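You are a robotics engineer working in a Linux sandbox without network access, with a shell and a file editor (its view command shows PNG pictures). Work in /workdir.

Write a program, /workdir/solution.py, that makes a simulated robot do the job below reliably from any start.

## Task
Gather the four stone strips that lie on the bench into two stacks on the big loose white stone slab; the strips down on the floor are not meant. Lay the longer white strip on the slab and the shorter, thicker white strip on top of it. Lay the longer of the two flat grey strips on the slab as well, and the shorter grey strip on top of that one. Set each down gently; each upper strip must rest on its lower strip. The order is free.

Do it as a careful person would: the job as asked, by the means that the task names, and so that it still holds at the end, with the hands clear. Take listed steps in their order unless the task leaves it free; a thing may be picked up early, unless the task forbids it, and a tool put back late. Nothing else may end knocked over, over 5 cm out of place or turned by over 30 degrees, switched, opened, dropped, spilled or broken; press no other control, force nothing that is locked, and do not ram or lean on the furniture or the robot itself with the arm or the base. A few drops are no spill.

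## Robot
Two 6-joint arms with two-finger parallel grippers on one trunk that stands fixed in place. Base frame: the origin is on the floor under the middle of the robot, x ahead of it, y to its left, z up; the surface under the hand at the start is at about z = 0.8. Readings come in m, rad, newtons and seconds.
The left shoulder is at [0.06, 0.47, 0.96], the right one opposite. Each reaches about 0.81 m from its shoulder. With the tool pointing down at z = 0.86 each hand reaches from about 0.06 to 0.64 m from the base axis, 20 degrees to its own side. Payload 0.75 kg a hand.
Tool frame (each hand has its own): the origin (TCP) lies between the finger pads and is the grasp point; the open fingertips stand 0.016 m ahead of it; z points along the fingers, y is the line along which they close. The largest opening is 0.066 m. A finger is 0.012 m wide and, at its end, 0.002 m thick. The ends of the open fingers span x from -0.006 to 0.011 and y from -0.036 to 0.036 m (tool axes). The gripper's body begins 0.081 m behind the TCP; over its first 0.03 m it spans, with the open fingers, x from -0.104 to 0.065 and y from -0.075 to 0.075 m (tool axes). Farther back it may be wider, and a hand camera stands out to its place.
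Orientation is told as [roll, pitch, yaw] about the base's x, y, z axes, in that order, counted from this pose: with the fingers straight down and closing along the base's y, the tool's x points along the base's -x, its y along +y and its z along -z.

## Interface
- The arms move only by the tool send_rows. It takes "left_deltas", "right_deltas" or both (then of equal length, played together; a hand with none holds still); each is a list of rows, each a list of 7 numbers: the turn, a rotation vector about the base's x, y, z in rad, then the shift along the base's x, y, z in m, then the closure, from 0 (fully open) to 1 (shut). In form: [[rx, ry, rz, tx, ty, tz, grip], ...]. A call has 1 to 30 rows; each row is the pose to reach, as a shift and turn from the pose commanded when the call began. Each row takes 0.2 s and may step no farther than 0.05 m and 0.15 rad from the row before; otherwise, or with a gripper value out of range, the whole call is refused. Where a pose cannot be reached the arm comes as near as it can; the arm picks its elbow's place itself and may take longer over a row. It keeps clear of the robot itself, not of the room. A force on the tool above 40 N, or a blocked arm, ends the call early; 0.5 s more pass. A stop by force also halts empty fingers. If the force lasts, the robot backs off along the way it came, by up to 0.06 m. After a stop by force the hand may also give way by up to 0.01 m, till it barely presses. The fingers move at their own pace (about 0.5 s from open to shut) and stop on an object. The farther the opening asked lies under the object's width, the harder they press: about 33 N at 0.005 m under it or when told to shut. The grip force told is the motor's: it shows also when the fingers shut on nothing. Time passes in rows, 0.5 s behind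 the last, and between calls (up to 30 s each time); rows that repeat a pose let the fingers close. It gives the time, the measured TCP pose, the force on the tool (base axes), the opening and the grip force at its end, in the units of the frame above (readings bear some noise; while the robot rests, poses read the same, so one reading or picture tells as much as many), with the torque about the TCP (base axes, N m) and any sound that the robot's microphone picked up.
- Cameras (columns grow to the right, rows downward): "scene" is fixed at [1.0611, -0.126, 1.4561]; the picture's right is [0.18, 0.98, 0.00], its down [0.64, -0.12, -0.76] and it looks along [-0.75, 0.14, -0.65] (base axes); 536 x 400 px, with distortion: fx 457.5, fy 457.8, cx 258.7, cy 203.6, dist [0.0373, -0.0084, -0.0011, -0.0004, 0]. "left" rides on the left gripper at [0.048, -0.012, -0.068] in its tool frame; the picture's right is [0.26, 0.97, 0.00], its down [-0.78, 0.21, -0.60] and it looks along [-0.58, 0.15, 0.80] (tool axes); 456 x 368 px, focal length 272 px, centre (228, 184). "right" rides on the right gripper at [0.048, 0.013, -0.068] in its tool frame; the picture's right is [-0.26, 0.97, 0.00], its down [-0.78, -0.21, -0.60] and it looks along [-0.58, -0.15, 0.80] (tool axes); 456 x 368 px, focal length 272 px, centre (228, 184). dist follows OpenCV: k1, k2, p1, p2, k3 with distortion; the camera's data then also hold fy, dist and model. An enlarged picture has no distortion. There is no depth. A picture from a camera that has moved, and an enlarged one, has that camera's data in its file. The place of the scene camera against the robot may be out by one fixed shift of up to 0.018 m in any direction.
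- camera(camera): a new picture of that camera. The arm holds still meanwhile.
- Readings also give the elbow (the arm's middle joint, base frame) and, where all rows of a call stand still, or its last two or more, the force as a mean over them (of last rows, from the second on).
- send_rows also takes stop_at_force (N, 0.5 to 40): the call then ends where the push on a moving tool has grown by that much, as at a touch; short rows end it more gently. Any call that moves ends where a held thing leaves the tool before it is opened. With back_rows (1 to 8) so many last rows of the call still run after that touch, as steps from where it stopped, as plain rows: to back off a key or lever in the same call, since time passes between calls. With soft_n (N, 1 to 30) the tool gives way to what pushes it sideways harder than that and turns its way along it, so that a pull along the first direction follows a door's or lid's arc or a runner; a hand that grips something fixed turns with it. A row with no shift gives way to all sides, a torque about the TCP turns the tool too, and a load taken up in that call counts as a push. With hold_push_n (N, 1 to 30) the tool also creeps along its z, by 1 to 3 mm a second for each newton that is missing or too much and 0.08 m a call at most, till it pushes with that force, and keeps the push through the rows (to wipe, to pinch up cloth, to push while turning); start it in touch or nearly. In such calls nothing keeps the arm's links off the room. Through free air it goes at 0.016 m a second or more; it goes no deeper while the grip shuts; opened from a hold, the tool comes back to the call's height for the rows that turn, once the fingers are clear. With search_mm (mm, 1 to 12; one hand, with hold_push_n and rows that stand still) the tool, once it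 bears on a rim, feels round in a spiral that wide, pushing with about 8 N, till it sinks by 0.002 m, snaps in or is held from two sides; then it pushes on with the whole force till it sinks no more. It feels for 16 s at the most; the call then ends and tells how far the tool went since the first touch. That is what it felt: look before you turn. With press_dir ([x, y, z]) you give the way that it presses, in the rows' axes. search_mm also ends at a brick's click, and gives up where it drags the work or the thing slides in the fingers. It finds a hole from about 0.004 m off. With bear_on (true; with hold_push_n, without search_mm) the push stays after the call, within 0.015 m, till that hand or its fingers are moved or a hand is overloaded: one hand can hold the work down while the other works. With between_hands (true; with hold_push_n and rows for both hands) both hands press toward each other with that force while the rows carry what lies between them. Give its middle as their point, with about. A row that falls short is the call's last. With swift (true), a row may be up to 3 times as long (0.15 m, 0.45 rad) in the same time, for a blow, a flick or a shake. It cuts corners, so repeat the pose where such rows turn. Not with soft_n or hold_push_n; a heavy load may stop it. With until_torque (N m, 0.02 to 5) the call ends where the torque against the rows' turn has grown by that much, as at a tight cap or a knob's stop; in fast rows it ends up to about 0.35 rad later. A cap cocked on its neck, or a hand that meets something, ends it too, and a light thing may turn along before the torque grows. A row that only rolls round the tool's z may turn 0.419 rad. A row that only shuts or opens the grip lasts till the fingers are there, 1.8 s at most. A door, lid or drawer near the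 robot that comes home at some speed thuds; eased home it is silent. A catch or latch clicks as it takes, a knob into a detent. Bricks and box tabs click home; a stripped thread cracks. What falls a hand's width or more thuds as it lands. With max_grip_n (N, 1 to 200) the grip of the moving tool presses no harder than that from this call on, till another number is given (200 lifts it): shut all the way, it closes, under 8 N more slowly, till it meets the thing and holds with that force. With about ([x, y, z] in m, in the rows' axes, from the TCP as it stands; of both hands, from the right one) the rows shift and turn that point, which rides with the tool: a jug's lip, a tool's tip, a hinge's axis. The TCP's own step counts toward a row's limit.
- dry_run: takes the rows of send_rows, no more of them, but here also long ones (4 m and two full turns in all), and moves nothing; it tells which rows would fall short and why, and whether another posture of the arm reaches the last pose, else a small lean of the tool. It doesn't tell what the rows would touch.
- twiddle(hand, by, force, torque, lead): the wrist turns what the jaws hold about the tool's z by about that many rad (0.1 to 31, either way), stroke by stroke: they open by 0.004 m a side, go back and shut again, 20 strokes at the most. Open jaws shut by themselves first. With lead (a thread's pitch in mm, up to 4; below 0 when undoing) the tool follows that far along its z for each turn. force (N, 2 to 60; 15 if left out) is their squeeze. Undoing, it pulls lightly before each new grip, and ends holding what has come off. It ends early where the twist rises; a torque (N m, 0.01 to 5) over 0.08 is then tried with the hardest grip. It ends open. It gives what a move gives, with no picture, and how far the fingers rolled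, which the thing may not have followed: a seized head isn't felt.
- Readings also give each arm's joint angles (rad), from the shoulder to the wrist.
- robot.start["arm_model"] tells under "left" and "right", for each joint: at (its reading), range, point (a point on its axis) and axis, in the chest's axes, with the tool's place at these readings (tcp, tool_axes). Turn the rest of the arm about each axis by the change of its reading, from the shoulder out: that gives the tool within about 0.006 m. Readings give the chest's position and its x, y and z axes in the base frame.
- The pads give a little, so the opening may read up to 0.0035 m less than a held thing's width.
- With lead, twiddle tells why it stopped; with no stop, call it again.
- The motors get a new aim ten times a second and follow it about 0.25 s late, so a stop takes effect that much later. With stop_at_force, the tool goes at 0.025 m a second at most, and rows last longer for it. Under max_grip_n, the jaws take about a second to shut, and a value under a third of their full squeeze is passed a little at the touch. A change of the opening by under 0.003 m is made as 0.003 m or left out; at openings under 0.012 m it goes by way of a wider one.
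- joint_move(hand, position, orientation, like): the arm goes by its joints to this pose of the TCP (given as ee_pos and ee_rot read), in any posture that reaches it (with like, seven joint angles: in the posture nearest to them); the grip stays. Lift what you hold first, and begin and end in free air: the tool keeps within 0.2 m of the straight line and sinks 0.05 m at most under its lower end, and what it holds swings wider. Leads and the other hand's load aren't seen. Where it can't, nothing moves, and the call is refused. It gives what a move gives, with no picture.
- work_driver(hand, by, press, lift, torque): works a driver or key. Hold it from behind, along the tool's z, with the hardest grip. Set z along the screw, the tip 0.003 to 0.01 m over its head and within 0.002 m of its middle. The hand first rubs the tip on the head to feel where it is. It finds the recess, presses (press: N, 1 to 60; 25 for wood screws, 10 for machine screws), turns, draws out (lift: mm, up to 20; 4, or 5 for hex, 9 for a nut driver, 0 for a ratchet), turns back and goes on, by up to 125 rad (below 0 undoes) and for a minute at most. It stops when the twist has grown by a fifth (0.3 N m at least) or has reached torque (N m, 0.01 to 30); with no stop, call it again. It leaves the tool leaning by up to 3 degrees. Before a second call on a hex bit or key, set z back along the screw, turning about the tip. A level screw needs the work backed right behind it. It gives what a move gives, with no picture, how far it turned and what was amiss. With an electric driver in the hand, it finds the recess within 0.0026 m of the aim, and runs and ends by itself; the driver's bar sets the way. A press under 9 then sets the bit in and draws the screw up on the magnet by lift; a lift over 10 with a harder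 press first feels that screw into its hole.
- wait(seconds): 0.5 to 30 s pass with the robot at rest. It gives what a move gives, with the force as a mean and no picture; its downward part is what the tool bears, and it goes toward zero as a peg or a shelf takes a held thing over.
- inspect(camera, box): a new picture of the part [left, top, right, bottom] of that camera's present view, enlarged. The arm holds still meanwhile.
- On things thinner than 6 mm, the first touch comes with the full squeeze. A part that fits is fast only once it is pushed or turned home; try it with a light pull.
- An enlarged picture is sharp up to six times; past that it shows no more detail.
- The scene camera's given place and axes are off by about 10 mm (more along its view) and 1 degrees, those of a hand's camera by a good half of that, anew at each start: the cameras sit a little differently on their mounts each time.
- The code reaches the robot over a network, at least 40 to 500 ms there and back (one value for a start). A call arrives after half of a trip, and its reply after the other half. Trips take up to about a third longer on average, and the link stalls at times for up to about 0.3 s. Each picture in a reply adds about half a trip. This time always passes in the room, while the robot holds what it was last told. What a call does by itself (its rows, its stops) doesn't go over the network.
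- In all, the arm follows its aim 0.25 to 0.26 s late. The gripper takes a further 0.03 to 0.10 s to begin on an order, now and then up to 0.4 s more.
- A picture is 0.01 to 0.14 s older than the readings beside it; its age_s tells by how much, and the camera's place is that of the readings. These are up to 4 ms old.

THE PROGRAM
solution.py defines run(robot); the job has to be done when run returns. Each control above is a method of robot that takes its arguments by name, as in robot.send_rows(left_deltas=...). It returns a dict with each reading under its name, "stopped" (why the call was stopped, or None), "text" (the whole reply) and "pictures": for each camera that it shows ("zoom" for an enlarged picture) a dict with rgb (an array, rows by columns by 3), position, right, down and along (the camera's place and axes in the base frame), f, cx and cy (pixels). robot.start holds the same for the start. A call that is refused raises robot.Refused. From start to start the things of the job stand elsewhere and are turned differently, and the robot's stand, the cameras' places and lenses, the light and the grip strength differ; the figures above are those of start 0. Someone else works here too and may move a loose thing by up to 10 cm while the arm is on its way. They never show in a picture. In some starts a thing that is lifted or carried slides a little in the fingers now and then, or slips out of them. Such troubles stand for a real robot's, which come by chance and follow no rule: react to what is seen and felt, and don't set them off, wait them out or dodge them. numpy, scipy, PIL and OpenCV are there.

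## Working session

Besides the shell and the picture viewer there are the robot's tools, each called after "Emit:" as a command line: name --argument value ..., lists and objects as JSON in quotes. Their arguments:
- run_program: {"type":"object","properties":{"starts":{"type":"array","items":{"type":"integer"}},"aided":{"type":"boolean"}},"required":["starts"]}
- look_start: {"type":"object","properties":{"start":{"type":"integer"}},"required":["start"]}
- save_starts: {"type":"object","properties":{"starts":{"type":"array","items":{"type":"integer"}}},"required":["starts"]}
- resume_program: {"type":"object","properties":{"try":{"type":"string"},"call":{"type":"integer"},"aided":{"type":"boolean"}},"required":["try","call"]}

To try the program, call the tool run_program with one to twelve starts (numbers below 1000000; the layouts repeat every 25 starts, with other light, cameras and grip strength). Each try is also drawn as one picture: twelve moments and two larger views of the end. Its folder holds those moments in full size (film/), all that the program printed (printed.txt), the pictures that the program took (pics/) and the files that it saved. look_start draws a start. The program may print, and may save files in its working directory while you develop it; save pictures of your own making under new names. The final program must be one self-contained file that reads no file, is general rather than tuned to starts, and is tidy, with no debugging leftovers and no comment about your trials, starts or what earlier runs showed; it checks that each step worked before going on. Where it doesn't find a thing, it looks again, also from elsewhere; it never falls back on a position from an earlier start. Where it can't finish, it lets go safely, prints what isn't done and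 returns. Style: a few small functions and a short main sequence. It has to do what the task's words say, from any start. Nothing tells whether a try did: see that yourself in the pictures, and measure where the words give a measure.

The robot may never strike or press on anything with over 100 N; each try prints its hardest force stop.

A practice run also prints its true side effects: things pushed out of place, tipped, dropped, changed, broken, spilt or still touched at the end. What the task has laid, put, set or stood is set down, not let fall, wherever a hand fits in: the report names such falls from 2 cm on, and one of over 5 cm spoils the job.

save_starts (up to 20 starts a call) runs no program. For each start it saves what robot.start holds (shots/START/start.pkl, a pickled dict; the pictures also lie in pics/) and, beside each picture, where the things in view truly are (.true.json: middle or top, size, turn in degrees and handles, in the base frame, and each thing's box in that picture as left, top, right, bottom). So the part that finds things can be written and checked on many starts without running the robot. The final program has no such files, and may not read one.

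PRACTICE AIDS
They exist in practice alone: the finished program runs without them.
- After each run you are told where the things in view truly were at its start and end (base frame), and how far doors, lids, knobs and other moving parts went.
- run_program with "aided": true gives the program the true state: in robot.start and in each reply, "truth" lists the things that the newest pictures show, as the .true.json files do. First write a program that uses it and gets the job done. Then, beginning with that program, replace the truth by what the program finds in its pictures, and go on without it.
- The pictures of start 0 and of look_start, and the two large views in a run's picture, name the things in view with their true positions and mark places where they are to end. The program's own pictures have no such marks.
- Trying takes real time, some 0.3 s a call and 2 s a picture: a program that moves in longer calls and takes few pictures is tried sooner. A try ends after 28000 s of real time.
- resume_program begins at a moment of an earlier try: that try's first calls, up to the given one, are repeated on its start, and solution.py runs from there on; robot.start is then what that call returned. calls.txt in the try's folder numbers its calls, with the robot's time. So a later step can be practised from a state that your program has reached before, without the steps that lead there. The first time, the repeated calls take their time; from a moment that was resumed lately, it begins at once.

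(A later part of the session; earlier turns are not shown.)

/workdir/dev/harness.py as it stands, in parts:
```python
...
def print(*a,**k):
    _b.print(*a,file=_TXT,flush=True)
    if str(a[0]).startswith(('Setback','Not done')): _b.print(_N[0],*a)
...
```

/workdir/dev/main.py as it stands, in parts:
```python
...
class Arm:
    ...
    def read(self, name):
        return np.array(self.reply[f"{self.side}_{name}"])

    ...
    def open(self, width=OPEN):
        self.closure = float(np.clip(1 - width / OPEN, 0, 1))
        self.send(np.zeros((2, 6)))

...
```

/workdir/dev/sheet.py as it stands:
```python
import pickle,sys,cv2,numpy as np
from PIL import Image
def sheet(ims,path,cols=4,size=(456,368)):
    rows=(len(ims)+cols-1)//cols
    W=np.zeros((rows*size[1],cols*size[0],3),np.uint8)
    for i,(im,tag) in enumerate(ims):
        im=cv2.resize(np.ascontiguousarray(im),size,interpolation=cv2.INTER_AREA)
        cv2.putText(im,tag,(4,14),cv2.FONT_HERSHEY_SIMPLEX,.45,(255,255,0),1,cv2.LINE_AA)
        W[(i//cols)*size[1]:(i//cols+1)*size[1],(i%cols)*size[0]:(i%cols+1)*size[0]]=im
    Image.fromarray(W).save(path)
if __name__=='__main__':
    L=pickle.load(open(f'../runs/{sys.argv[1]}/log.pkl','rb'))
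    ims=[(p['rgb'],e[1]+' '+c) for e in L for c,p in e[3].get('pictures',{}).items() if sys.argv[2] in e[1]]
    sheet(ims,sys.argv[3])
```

Emit:
run_program --starts '[250,252,254,256,258,260,262,264,266,268,45,48]' --aided false

```text
start 250: the program ran to its end; ended at 374 s after 225 calls; force stops 0; side effects: none; picture: runs/043_start250/film.png
truly, at the start (base frame, m): stone strip middle [0.441, 0.219, 0.81], turned 6.0 degrees; white stone slab middle [0.444, -0.022, 0.807], turned 169.0 degrees; stone strip middle [0.522, 0.31, 0.815], turned 7.0 degrees; broken stone strip middle [0.466, -0.249, 0.806], turned 10.0 degrees; broken stone strip middle [0.394, -0.345, 0.806], turned -177.0 degrees; rubber stamp middle [0.45, -0.49, 0.839], turned 90.0 degrees; spanner middle [0.665, 0.15, 0.804], turned 94.0 degrees
truly, at the end (base frame, m): stone strip middle [0.434, 0.03, 0.825], turned 5.0 degrees; white stone slab middle [0.444, -0.022, 0.807], turned 169.0 degrees; stone strip middle [0.437, 0.031, 0.85], turned 6.0 degrees; broken stone strip middle [0.41, -0.085, 0.821], turned 4.0 degrees; broken stone strip middle [0.407, -0.083, 0.833], turned -175.0 degrees; rubber stamp middle [0.45, -0.49, 0.839], turned 90.0 degrees
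truly, parts that move: bench scale tare button slides from 0 (shut) to 2 (open) mm: -0 at the start, -0 to -0 on the way, -0 at the end
Setback: the long white strip has been moved.

start 252: the program ran to its end; ended at 486 s after 258 calls; force stops 0; side effects: none; picture: runs/043_start252/film.png
truly, at the start (base frame, m): stone strip middle [0.477, 0.264, 0.81], turned 177.0 degrees; white stone slab middle [0.401, 0.016, 0.807], turned 177.0 degrees; stone strip middle [0.322, 0.449, 0.815], turned -81.0 degrees; broken stone strip middle [0.452, -0.193, 0.806], turned 5.0 degrees; broken stone strip middle [0.537, -0.294, 0.806], turned 160.0 degrees; rubber stamp middle [0.45, -0.44, 0.839], turned 90.0 degrees; batch card middle [0.72, -0.1, 0.801], turned 90.0 degrees; spanner middle [0.665, 0.2, 0.804], turned 94.0 degrees
truly, at the end (base frame, m): stone strip middle [0.381, 0.068, 0.825], turned -168.0 degrees; white stone slab middle [0.401, 0.016, 0.807], turned 177.0 degrees; stone strip middle [0.392, 0.071, 0.85], turned -167.0 degrees; broken stone strip middle [0.386, -0.051, 0.821], turned 16.0 degrees; broken stone strip middle [0.378, -0.05, 0.833], turned -165.0 degrees; rubber stamp middle [0.45, -0.44, 0.839], turned 90.0 degrees
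truly, parts that move: bench scale tare button slides from 0 (shut) to 2 (open) mm: -0 at the start, -0 to -0 on the way, -0 at the end; spray bottle trigger turns from 0 (shut) to 20 (open) degrees: -0 at the start, -0 to -0 on the way, -0 at the end
Setback: the long grey strip has been moved.
Setback: the short grey strip slipped out of the fingers.

start 254: the program ran to its end; ended at 413 s after 232 calls; force stops 0; side effects: none; picture: runs/043_start254/film.png
truly, at the start (base frame, m): stone strip middle [0.37, 0.153, 0.81], turned 2.0 degrees; white stone slab middle [0.37, -0.035, 0.807], turned 178.0 degrees; stone strip middle [0.374, 0.395, 0.815], turned 21.0 degrees; broken stone strip middle [0.432, -0.218, 0.806], turned 4.0 degrees; broken stone strip middle [0.392, -0.369, 0.806], turned 44.0 degrees; spanner middle [0.665, 0.15, 0.804], turned 94.0 degrees
truly, at the end (base frame, m): stone strip middle [0.365, 0.027, 0.825], turned 13.0 degrees; white stone slab middle [0.37, -0.035, 0.807], turned 178.0 degrees; stone strip middle [0.361, 0.027, 0.85], turned 14.0 degrees; broken stone strip middle [0.359, -0.088, 0.821], turned 25.0 degrees; broken stone strip middle [0.363, -0.087, 0.833], turned 24.0 degrees; rubber stamp middle [0.45, -0.49, 0.839], turned 90.0 degrees
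truly, parts that move: bench scale tare button slides from 0 (shut) to 2 (open) mm: -0 at the start, -0 to -0 on the way, -0 at the end
Setback: the long white strip slipped out of the fingers.

start 256: the program ran to its end; ended at 327 s after 196 calls; force stops 0; side effects: none; picture: runs/043_start256/film.png
truly, at the start (base frame, m): stone strip middle [0.415, 0.336, 0.81], turned -6.0 degrees; white stone slab middle [0.441, 0.057, 0.807], turned 11.0 degrees; stone strip middle [0.381, 0.414, 0.815], turned 172.0 degrees; broken stone strip middle [0.413, -0.212, 0.806], turned 2.0 degrees; broken stone strip middle [0.45, -0.26, 0.806], turned -180.0 degrees; spanner middle [0.665, 0.2, 0.804], turned 94.0 degrees; rubber stamp middle [0.45, -0.44, 0.839], turned 90.0 degrees; bench scale tare button middle [0.734, 0.145, 0.819], slid to -0.0 (shut 0.0, open 0.002); batch card middle [0.72, -0.1, 0.801], turned 90.0 degrees
truly, at the end (base frame, m): stone strip middle [0.432, 0.107, 0.825], turned 37.0 degrees; white stone slab middle [0.441, 0.057, 0.807], turned 11.0 degrees; stone strip middle [0.431, 0.106, 0.85], turned -143.0 degrees; broken stone strip middle [0.415, -0.028, 0.821], turned 38.0 degrees; broken stone strip middle [0.419, -0.023, 0.833], turned -141.0 degrees; rubber stamp middle [0.45, -0.44, 0.839], turned 90.0 degrees
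truly, parts that move: bench scale tare button slides from 0 (shut) to 2 (open) mm: -0 at the start, -0 to -0 on the way, -0 at the end

start 258: the program ran to its end; ended at 425 s after 219 calls; force stops 0; side effects: none; picture: runs/043_start258/film.png
truly, at the start (base frame, m): stone strip middle [0.492, 0.25, 0.81], turned 174.0 degrees; white stone slab middle [0.421, 0.04, 0.807], turned 7.0 degrees; stone strip middle [0.531, 0.345, 0.815], turned -15.0 degrees; broken stone strip middle [0.489, -0.192, 0.806], turned 9.0 degrees; broken stone strip middle [0.391, -0.343, 0.806], turned -41.0 degrees; rubber stamp middle [0.5, -0.49, 0.839], turned 90.0 degrees
truly, at the end (base frame, m): stone strip middle [0.42, 0.1, 0.825], turned -152.0 degrees; white stone slab middle [0.421, 0.04, 0.807], turned 7.0 degrees; stone strip middle [0.422, 0.102, 0.85], turned 28.0 degrees; broken stone strip middle [0.38, -0.027, 0.821], turned 28.0 degrees; broken stone strip middle [0.379, -0.026, 0.833], turned 27.0 degrees; rubber stamp middle [0.5, -0.49, 0.839], turned 90.0 degrees
truly, parts that move: bench scale tare button slides from 0 (shut) to 2 (open) mm: -0 at the start, -0 to -0 on the way, -0 at the end

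start 260: the program ran to its end; ended at 404 s after 206 calls; force stops 0; side effects: none; picture: runs/043_start260/film.png
truly, at the start (base frame, m): stone strip middle [0.503, 0.229, 0.81], turned -2.0 degrees; white stone slab middle [0.45, 0.017, 0.807], turned 5.0 degrees; stone strip middle [0.403, 0.349, 0.815], turned 161.0 degrees; broken stone strip middle [0.532, -0.216, 0.806], turned -170.0 degrees; broken stone strip middle [0.435, -0.305, 0.806], turned 166.0 degrees; rubber stamp middle [0.5, -0.49, 0.839], turned 90.0 degrees
truly, at the end (base frame, m): stone strip middle [0.435, 0.081, 0.825], turned 21.0 degrees; white stone slab middle [0.45, 0.017, 0.807], turned 5.0 degrees; stone strip middle [0.435, 0.08, 0.85], turned -159.0 degrees; broken stone strip middle [0.434, -0.044, 0.821], turned -156.0 degrees; broken stone strip middle [0.434, -0.044, 0.833], turned -156.0 degrees; rubber stamp middle [0.5, -0.49, 0.839], turned 90.0 degrees
truly, parts that move: bench scale tare button slides from 0 (shut) to 2 (open) mm: -0 at the start, -0 to -0 on the way, -0 at the end

start 262: the program ran to its end; ended at 310 s after 190 calls; force stops 0; side effects: none; picture: runs/043_start262/film.png
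truly, at the start (base frame, m): stone strip middle [0.393, 0.185, 0.81], turned 1.0 degrees; white stone slab middle [0.391, -0.02, 0.807], turned -7.0 degrees; stone strip middle [0.517, 0.335, 0.815], turned 174.0 degrees; broken stone strip middle [0.377, -0.227, 0.806], turned -168.0 degrees; broken stone strip middle [0.358, -0.343, 0.806], turned -17.0 degrees; rubber stamp middle [0.45, -0.49, 0.839], turned 90.0 degrees; spanner middle [0.665, 0.15, 0.804], turned 94.0 degrees; ink pad middle [0.59, -0.46, 0.808], turned 90.0 degrees; batch card middle [0.72, -0.15, 0.801], turned 90.0 degrees; bench scale tare button middle [0.734, 0.095, 0.819], slid to -0.0 (shut 0.0, open 0.002)
truly, at the end (base frame, m): stone strip middle [0.393, 0.038, 0.825], turned 8.0 degrees; white stone slab middle [0.391, -0.02, 0.807], turned -7.0 degrees; stone strip middle [0.39, 0.036, 0.85], turned -172.0 degrees; broken stone strip middle [0.367, -0.083, 0.821], turned -168.0 degrees; broken stone strip middle [0.37, -0.082, 0.833], turned 12.0 degrees; rubber stamp middle [0.45, -0.49, 0.839], turned 90.0 degrees
truly, parts that move: bench scale tare button slides from 0 (shut) to 2 (open) mm: -0 at the start, -0 to -0 on the way, -0 at the end

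start 264: the program ran to its end; ended at 478 s after 264 calls; force stops 0; side effects: none; picture: runs/043_start264/film.png
truly, at the start (base frame, m): stone strip middle [0.447, 0.231, 0.81], turned 173.0 degrees; white stone slab middle [0.394, -0.061, 0.807], turned 1.0 degrees; stone strip middle [0.368, 0.324, 0.815], turned 165.0 degrees; broken stone strip middle [0.393, -0.272, 0.806], turned 4.0 degrees; broken stone strip middle [0.382, -0.426, 0.806], turned -146.0 degrees; spanner middle [0.665, 0.1, 0.804], turned 94.0 degrees; rubber stamp middle [0.45, -0.54, 0.839], turned 90.0 degrees; batch card middle [0.72, -0.2, 0.801], turned 90.0 degrees; ink pad middle [0.59, -0.51, 0.808], turned 90.0 degrees; bench scale tare button middle [0.734, 0.045, 0.819], slid to -0.0 (shut 0.0, open 0.002)
truly, at the end (base frame, m): stone strip middle [0.378, 0.005, 0.825], turned 155.0 degrees; white stone slab middle [0.394, -0.061, 0.807], turned 1.0 degrees; stone strip middle [0.382, 0.003, 0.85], turned 154.0 degrees; broken stone strip middle [0.365, -0.097, 0.821], turned -17.0 degrees; broken stone strip middle [0.369, -0.09, 0.833], turned 163.0 degrees; rubber stamp middle [0.45, -0.54, 0.839], turned 90.0 degrees
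truly, parts that move: bench scale tare button slides from 0 (shut) to 2 (open) mm: -0 at the start, -0 to -0 on the way, -0 at the end
Setback: the long grey strip has been moved.
Setback: the long grey strip slipped out of the fingers.

start 266: the program ran to its end; ended at 361 s after 219 calls; force stops 0; side effects: none; picture: runs/043_start266/film.png
truly, at the start (base frame, m): stone strip middle [0.52, 0.292, 0.81], turned -4.0 degrees; white stone slab middle [0.496, 0.08, 0.807], turned -14.0 degrees; stone strip middle [0.408, 0.442, 0.815], turned -43.0 degrees; broken stone strip middle [0.58, -0.161, 0.806], turned 2.0 degrees; broken stone strip middle [0.428, -0.309, 0.806], turned -80.0 degrees; spanner middle [0.715, 0.2, 0.804], turned 94.0 degrees; rubber stamp middle [0.5, -0.44, 0.839], turned 90.0 degrees; bench scale tare button middle [0.784, 0.145, 0.819], slid to -0.0 (shut 0.0, open 0.002); finished tile middle [0.64, 0.56, 0.805], turned 91.0 degrees
truly, at the end (base frame, m): stone strip middle [0.443, 0.128, 0.825], turned 27.0 degrees; white stone slab middle [0.496, 0.08, 0.807], turned -14.0 degrees; stone strip middle [0.437, 0.123, 0.85], turned 27.0 degrees; broken stone strip middle [0.441, 0.04, 0.821], turned 23.0 degrees; broken stone strip middle [0.445, 0.044, 0.833], turned -156.0 degrees; rubber stamp middle [0.5, -0.44, 0.839], turned 90.0 degrees
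truly, parts that move: bench scale tare button slides from 0 (shut) to 2 (open) mm: -0 at the start, -0 to -0 on the way, -0 at the end; spray bottle trigger turns from 0 (shut) to 20 (open) degrees: -0 at the start, -0 to -0 on the way, -0 at the end

start 268: the program ran to its end; ended at 437 s after 207 calls; force stops 0; side effects: none; picture: runs/043_start268/film.png
truly, at the start (base frame, m): stone strip middle [0.363, 0.3, 0.81], turned -16.0 degrees; white stone slab middle [0.457, 0.053, 0.807], turned 80.0 degrees; stone strip middle [0.475, 0.5, 0.815], turned -93.0 degrees; broken stone strip middle [0.494, -0.175, 0.806], turned 5.0 degrees; broken stone strip middle [0.39, -0.286, 0.806], turned 1.0 degrees; spanner middle [0.665, 0.2, 0.804], turned 94.0 degrees; bench scale tare button middle [0.734, 0.145, 0.819], slid to -0.0 (shut 0.0, open 0.002)
truly, at the end (base frame, m): stone strip middle [0.421, 0.13, 0.825], turned 37.0 degrees; white stone slab middle [0.457, 0.053, 0.807], turned 80.0 degrees; stone strip middle [0.429, 0.139, 0.85], turned -143.0 degrees; broken stone strip middle [0.385, -0.008, 0.821], turned 28.0 degrees; broken stone strip middle [0.386, -0.005, 0.833], turned 28.0 degrees; rubber stamp middle [0.45, -0.44, 0.839], turned 90.0 degrees
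truly, parts that move: bench scale tare button slides from 0 (shut) to 2 (open) mm: -0 at the start, -0 to -0 on the way, -0 at the end; spray bottle trigger turns from 0 (shut) to 20 (open) degrees: -0 at the start, -0 to -0 on the way, -0 at the end

start 45: the program ran to its end; ended at 513 s after 272 calls; force stops 0; side effects: none; picture: runs/043_start45/film.png
truly, at the start (base frame, m): stone strip middle [0.43, 0.256, 0.81], turned 178.0 degrees; white stone slab middle [0.481, -0.01, 0.807], turned 175.0 degrees; stone strip middle [0.44, 0.376, 0.815], turned -39.0 degrees; broken stone strip middle [0.528, -0.217, 0.806], turned -173.0 degrees; broken stone strip middle [0.606, -0.365, 0.806], turned 170.0 degrees
truly, at the end (base frame, m): stone strip middle [0.445, 0.03, 0.825], turned 179.0 degrees; white stone slab middle [0.481, -0.01, 0.807], turned 175.0 degrees; stone strip middle [0.456, 0.027, 0.85], turned -3.0 degrees; broken stone strip middle [0.454, -0.081, 0.821], turned 168.0 degrees; broken stone strip middle [0.453, -0.077, 0.833], turned 168.0 degrees; rubber stamp middle [0.5, -0.49, 0.839], turned 90.0 degrees
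truly, parts that move: bench scale tare button slides from 0 (shut) to 2 (open) mm: -0 at the start, -0 to -0 on the way, -0 at the end
Setback: the long white strip has been moved.

start 48: the program ran to its end; ended at 373 s after 220 calls; force stops 0; side effects: none; picture: runs/043_start48/film.png
truly, at the start (base frame, m): stone strip middle [0.473, 0.194, 0.81], turned -162.0 degrees; white stone slab middle [0.38, -0.049, 0.807], turned 6.0 degrees; stone strip middle [0.426, 0.43, 0.815], turned 80.0 degrees; broken stone strip middle [0.373, -0.278, 0.806], turned 7.0 degrees; broken stone strip middle [0.327, -0.396, 0.806], turned 24.0 degrees; spanner middle [0.665, 0.1, 0.804], turned 94.0 degrees
truly, at the end (base frame, m): stone strip middle [0.365, 0.021, 0.825], turned -161.0 degrees; white stone slab middle [0.38, -0.049, 0.807], turned 6.0 degrees; stone strip middle [0.363, 0.018, 0.85], turned 18.0 degrees; broken stone strip middle [0.368, -0.102, 0.821], turned 21.0 degrees; broken stone strip middle [0.368, -0.104, 0.833], turned 21.0 degrees; rubber stamp middle [0.45, -0.54, 0.839], turned 90.0 degrees
truly, parts that move: bench scale tare button slides from 0 (shut) to 2 (open) mm: -0 at the start, -0 to -0 on the way, -0 at the end
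Setback: the long grey strip has been moved.
```

```bash
cd /workdir/dev; cat score.py | head -60; cat show.py; python score.py 043; ls ../runs/043_start252
```

```text
# score.py RUNPREFIX : end state from the logged truth, top forces, probe effects
import pickle,sys,glob,numpy as np
N={.297:'long white',.239:'short white',.301:'long grey',.201:'short grey',.315:'slab'}
for d in sorted(glob.glob(f'../runs/{sys.argv[1]}*')):
    L,F=pickle.load(open(d+'/log.pkl','rb')); T={}; out=[]; before=None; fmax=0; probes=[]
    for name,where,kw,r in L:
        if where.startswith('check') and before is None: before=dict(T)
        for t in r.get('truth',[]) or []:
            if 'stone' in t['name'] and t.get('size') and t['size'][0] in N: T[N[t['size'][0]]]=t
        if not where.startswith('check') and before:
            probes.append(max(np.linalg.norm(np.subtract(T[n]['centre'],before[n]['centre'])) for n in before)*1e3); before=None
        if name=='send_rows': fmax=max(fmax,r[('left' if 'left_deltas' in kw else 'right')+'_contact_force'][2])
    for c in('grey','white'):
        a,b=T['long '+c],T['short '+c]; y=np.radians(a['yaw']); v=np.subtract(b['centre'],a['centre'])*1e3
        out.append(f"{c}: along {v[0]*np.cos(y)+v[1]*np.sin(y):4.0f} across {-v[0]*np.sin(y)+v[1]*np.cos(y):3.0f} dz {v[2]:3.0f} skew {(b['yaw']-a['yaw']+90)%180-90:3.0f}")
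    print(d[8:],' | '.join(out),'| Fz max',fmax,'| probe shifts',np.round(probes,0))
# show.py RUN [filter|ids] : sheet of fits with the fitted outlines
import pickle,sys,cv2,numpy as np
from sheet import sheet
def overlay(f,hull=None,gamma=.75):
    v=f['view']; im=(255*(v['rgb']/255.)**gamma).astype(np.uint8); m=np.unpackbits(v['mask'])[:im.shape[0]*im.shape[1]].reshape(im.shape[:2])
    im[m==0]=im[m==0]//2+np.uint8([0,40,0])
    H=f['hull'] if hull is None else hull; n=5 if f['parts'][0]=='slab' else 4
    for k in range(len(H)//n):
        X=H[k*n:k*n+n]; Y=np.concatenate([np.linspace(a,b,30) for a,b in zip(X,np.roll(X,-1,0))]); u=(Y-v['eye'])@v['matrix'].T; ok=u[:,2]>.01; uv=u[:,:2]/np.maximum(u[:,2:],.01)
        for i,(a,b,o) in enumerate(zip(uv[:-1],uv[1:],ok[:-1]&ok[1:])):
            if o and i%2==0 and np.abs(a).max()<2000 and np.abs(b).max()<2000: cv2.line(im,tuple(np.int32(a*16)),tuple(np.int32(b*16)),(255,0,0) if k%2 else (0,200,255),1,cv2.LINE_AA,4)
    return im
def fits(run): return pickle.load(open(f'/workdir/runs/{run}/log.pkl','rb'))[1]
if __name__=='__main__':
    ims=[]
    for run in sys.argv[1].split(','):
        for i,f in enumerate(fits(run)):
            if any((a.isdigit() and int(a)==i) or (not a.isdigit() and a in f['where']) for a in sys.argv[2:]):
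                ims.append((overlay(f),f"{run[9:]}#{i} {f['where'][:14]} {f['parts'][-1]} {f['score']:.2f}/{f['share']:.2f}"))
    print(len(ims)); sheet(ims[:20],'/tmp/a.png',4)
calls.txt
film
film.png
pics
printed.txt
solution.pyTraceback (most recent call last):
  File "/workdir/dev/score.py", line 5, in <module>
    L,F=pickle.load(open(d+'/log.pkl','rb')); T={}; out=[]; before=None; fmax=0; probes=[]
                    ~~~~^^^^^^^^^^^^^^^^^^^
FileNotFoundError: [Errno 2] No such file or directory: '../runs/043_start250/log.pkl'
```

View /workdir/runs/043_start264/film.png

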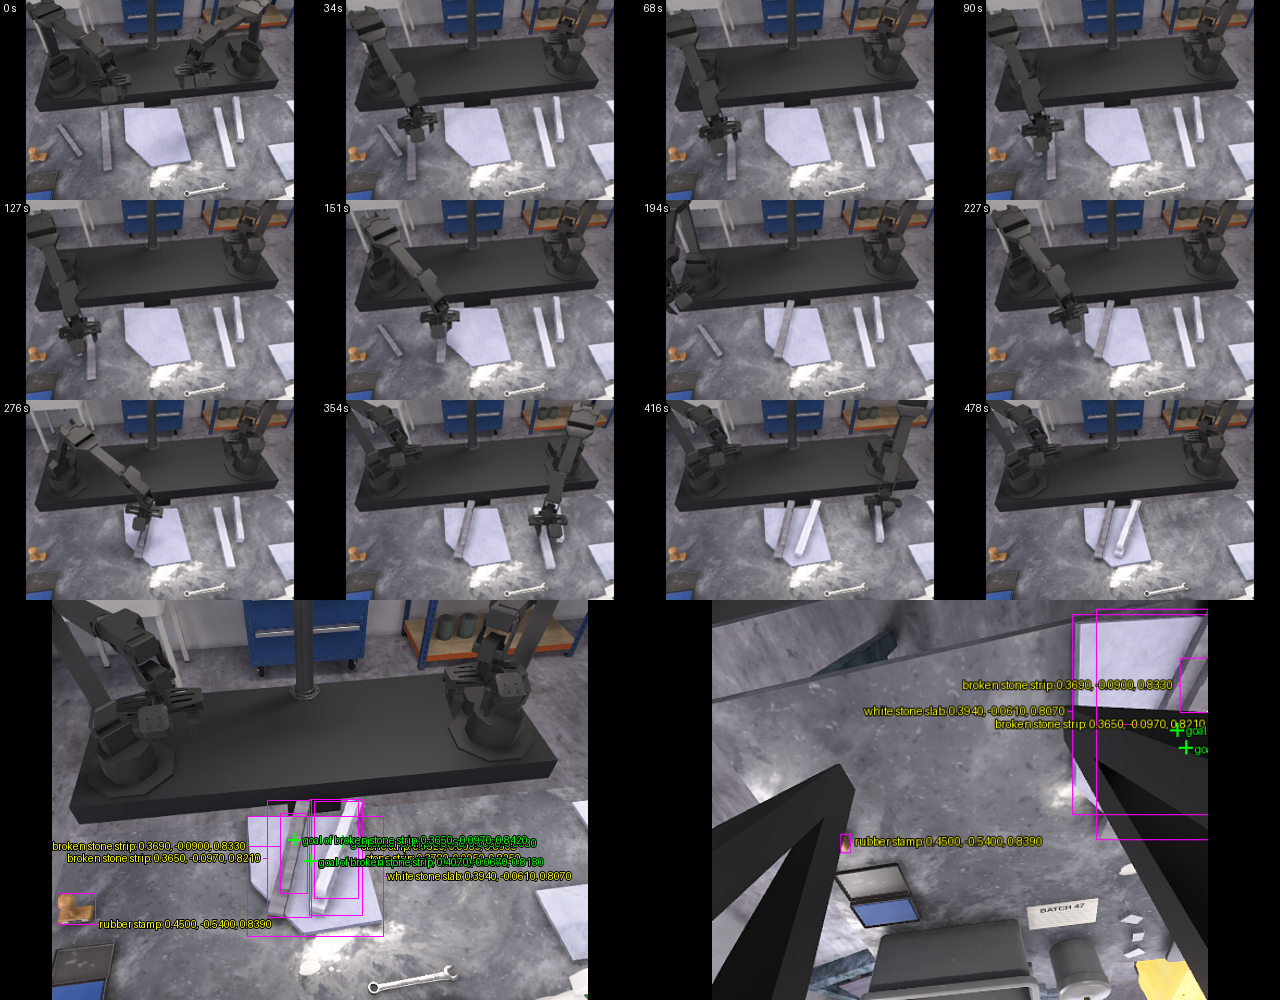

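```bash
cd /workdir/dev; ls ../runs/043_start252/film; cat > /tmp/chk.py <<'E'
import numpy as np, glob, cv2
# start: long white, short white, long grey, short grey (x,y,z,yaw) as reported at the end
E={250:[(.434,.03,.825,5),(.437,.031,.85,6),(.41,-.085,.821,4),(.407,-.083,.833,-175)],
252:[(.381,.068,.825,-168),(.392,.071,.85,-167),(.386,-.051,.821,16),(.378,-.05,.833,-165)],
254:[(.365,.027,.825,13),(.361,.027,.85,14),(.359,-.088,.821,25),(.363,-.087,.833,24)],
256:[(.432,.107,.825,37),(.431,.106,.85,-143),(.415,-.028,.821,38),(.419,-.023,.833,-141)],
258:[(.42,.1,.825,-152),(.422,.102,.85,28),(.38,-.027,.821,28),(.379,-.026,.833,27)],
260:[(.435,.081,.825,21),(.435,.08,.85,-159),(.434,-.044,.821,-156),(.434,-.044,.833,-156)],
262:[(.393,.038,.825,8),(.39,.036,.85,-172),(.367,-.083,.821,-168),(.37,-.082,.833,12)],
264:[(.378,.005,.825,155),(.382,.003,.85,154),(.365,-.097,.821,-17),(.369,-.09,.833,163)],
266:[(.443,.128,.825,27),(.437,.123,.85,27),(.441,.04,.821,23),(.445,.044,.833,-156)],
268:[(.421,.13,.825,37),(.429,.139,.85,-143),(.385,-.008,.821,28),(.386,-.005,.833,28)],
45:[(.445,.03,.825,179),(.456,.027,.85,-3),(.454,-.081,.821,168),(.453,-.077,.833,168)],
48:[(.365,.021,.825,-161),(.363,.018,.85,18),(.368,-.102,.821,21),(.368,-.104,.833,21)]}
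ims=[]
for s,v in E.items():
    o=[]
    for a,b in (v[:2],v[2:]):
        y=np.radians(a[3]); d=np.subtract(b[:3],a[:3])*1e3
        o.append(f"along {d[0]*np.cos(y)+d[1]*np.sin(y):4.0f} across {-d[0]*np.sin(y)+d[1]*np.cos(y):3.0f} dz {d[2]:3.0f} skew {(b[3]-a[3]+90)%180-90:3.0f}")
    print(s,' | '.join(o), '|', open(f'../runs/043_start{s}/printed.txt').read().strip().replace('\n',' '))
    f=sorted(glob.glob(f'../runs/043_start{s}/film/*'))
    f=[x for x in f if 'scene' in x] or f
    im=cv2.imread(f[-1]); h,w=im.shape[:2]
    im=cv2.resize(im[int(h*.4):int(h*.95),int(w*.2):int(w*.8)],(400,274)); cv2.putText(im,str(s),(5,20),0,.7,(0,255,255),2); ims.append(im)
cv2.imwrite('/tmp/ends.png',np.vstack([np.hstack(ims[i:i+4]) for i in range(0,12,4)]))
E
python /tmp/chk.py
```

```text
00_0s.png
01_36s.png
02_74s.png
03_89s.png
04_107s.png
05_150s.png
06_181s.png
07_239s.png
08_290s.png
09_348s.png
10_432s.png
11_486s.png
250 along    3 across   1 dz  25 skew   1 | along   -3 across   2 dz  12 skew   1 | Setback: the long white strip has been moved.
252 along  -11 across  -1 dz  25 skew   1 | along   -7 across   3 dz  12 skew  -1 | Setback: the long grey strip has been moved. Setback: the short grey strip slipped out of the fingers.
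254 along   -4 across   1 dz  25 skew   1 | along    4 across  -1 dz  12 skew  -1 | Setback: the long white strip slipped out of the fingers.
256 along   -1 across  -0 dz  25 skew   0 | along    6 across   1 dz  12 skew   1 | 
258 along   -3 across  -1 dz  25 skew   0 | along   -0 across   1 dz  12 skew  -1 | 
260 along   -0 across  -1 dz  25 skew   0 | along   -0 across   0 dz  12 skew   0 | 
262 along   -3 across  -2 dz  25 skew   0 | along   -3 across  -0 dz  12 skew   0 | 
264 along   -4 across   0 dz  25 skew  -1 | along    2 across   8 dz  12 skew   0 | Setback: the long grey strip has been moved. Setback: the long grey strip slipped out of the fingers.
266 along   -8 across  -2 dz  25 skew   0 | along    5 across   2 dz  12 skew   1 | 
268 along   12 across   2 dz  25 skew   0 | along    2 across   2 dz  12 skew   0 | 
45 along  -11 across   3 dz  25 skew  -2 | along    2 across  -4 dz  12 skew   0 | Setback: the long white strip has been moved.
48 along    3 across   2 dz  25 skew  -1 | along   -1 across  -2 dz  12 skew   0 | Setback: the long grey strip has been moved.
```

View /tmp/ends.png

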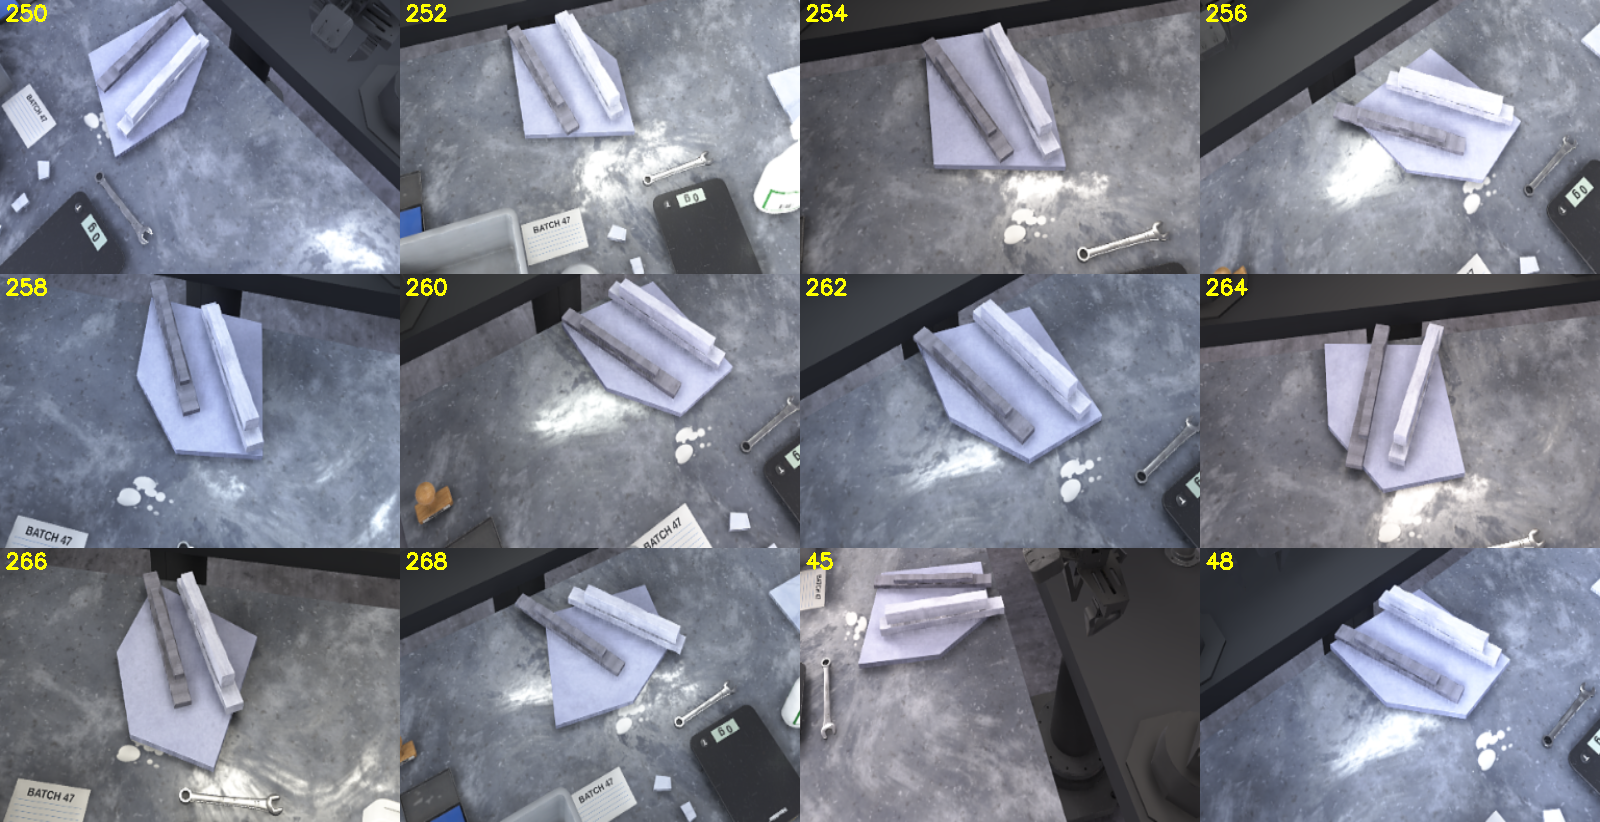

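```bash
cd /workdir; cmp solution.py dev/main.py && cmp solution.py runs/043_start250/solution.py && cmp solution.py runs/041_start20/solution.py && echo "same file in runs 041 and 043"; grep -nE "open\(|pickle|truth|imwrite|print\(" solution.py; for s in 20 21 22 23 24 238 239 240 241 1007 1012 1035; do echo "$s: $(tr '\n' ' ' < runs/041_start$s/printed.txt)"; done
```

```text
same file in runs 041 and 043
466:        self.open(0.0)
475:    def open(self, width=OPEN):
484:        self.open(self.read("grip_width") + 0.02)
495:            self.open()
809:        arm.open(SIZE[shape][1] + 0.024)
852:        arm.open(0.0)
963:                print(f"Not done: the {name} strip doesn't rest on the {below}{'' if below == SLAB else ' strip'}.")
976:            print(f"Setback: {setback}.")
20: Setback: the long grey strip has been moved. 
21: 
22: Setback: the long grey strip has been moved. 
23: 
24: 
238: 
239: Setback: the long grey strip has been moved. 
240: 
241: Setback: the long white strip has been moved. 
1007: 
1012: 
1035: 
```

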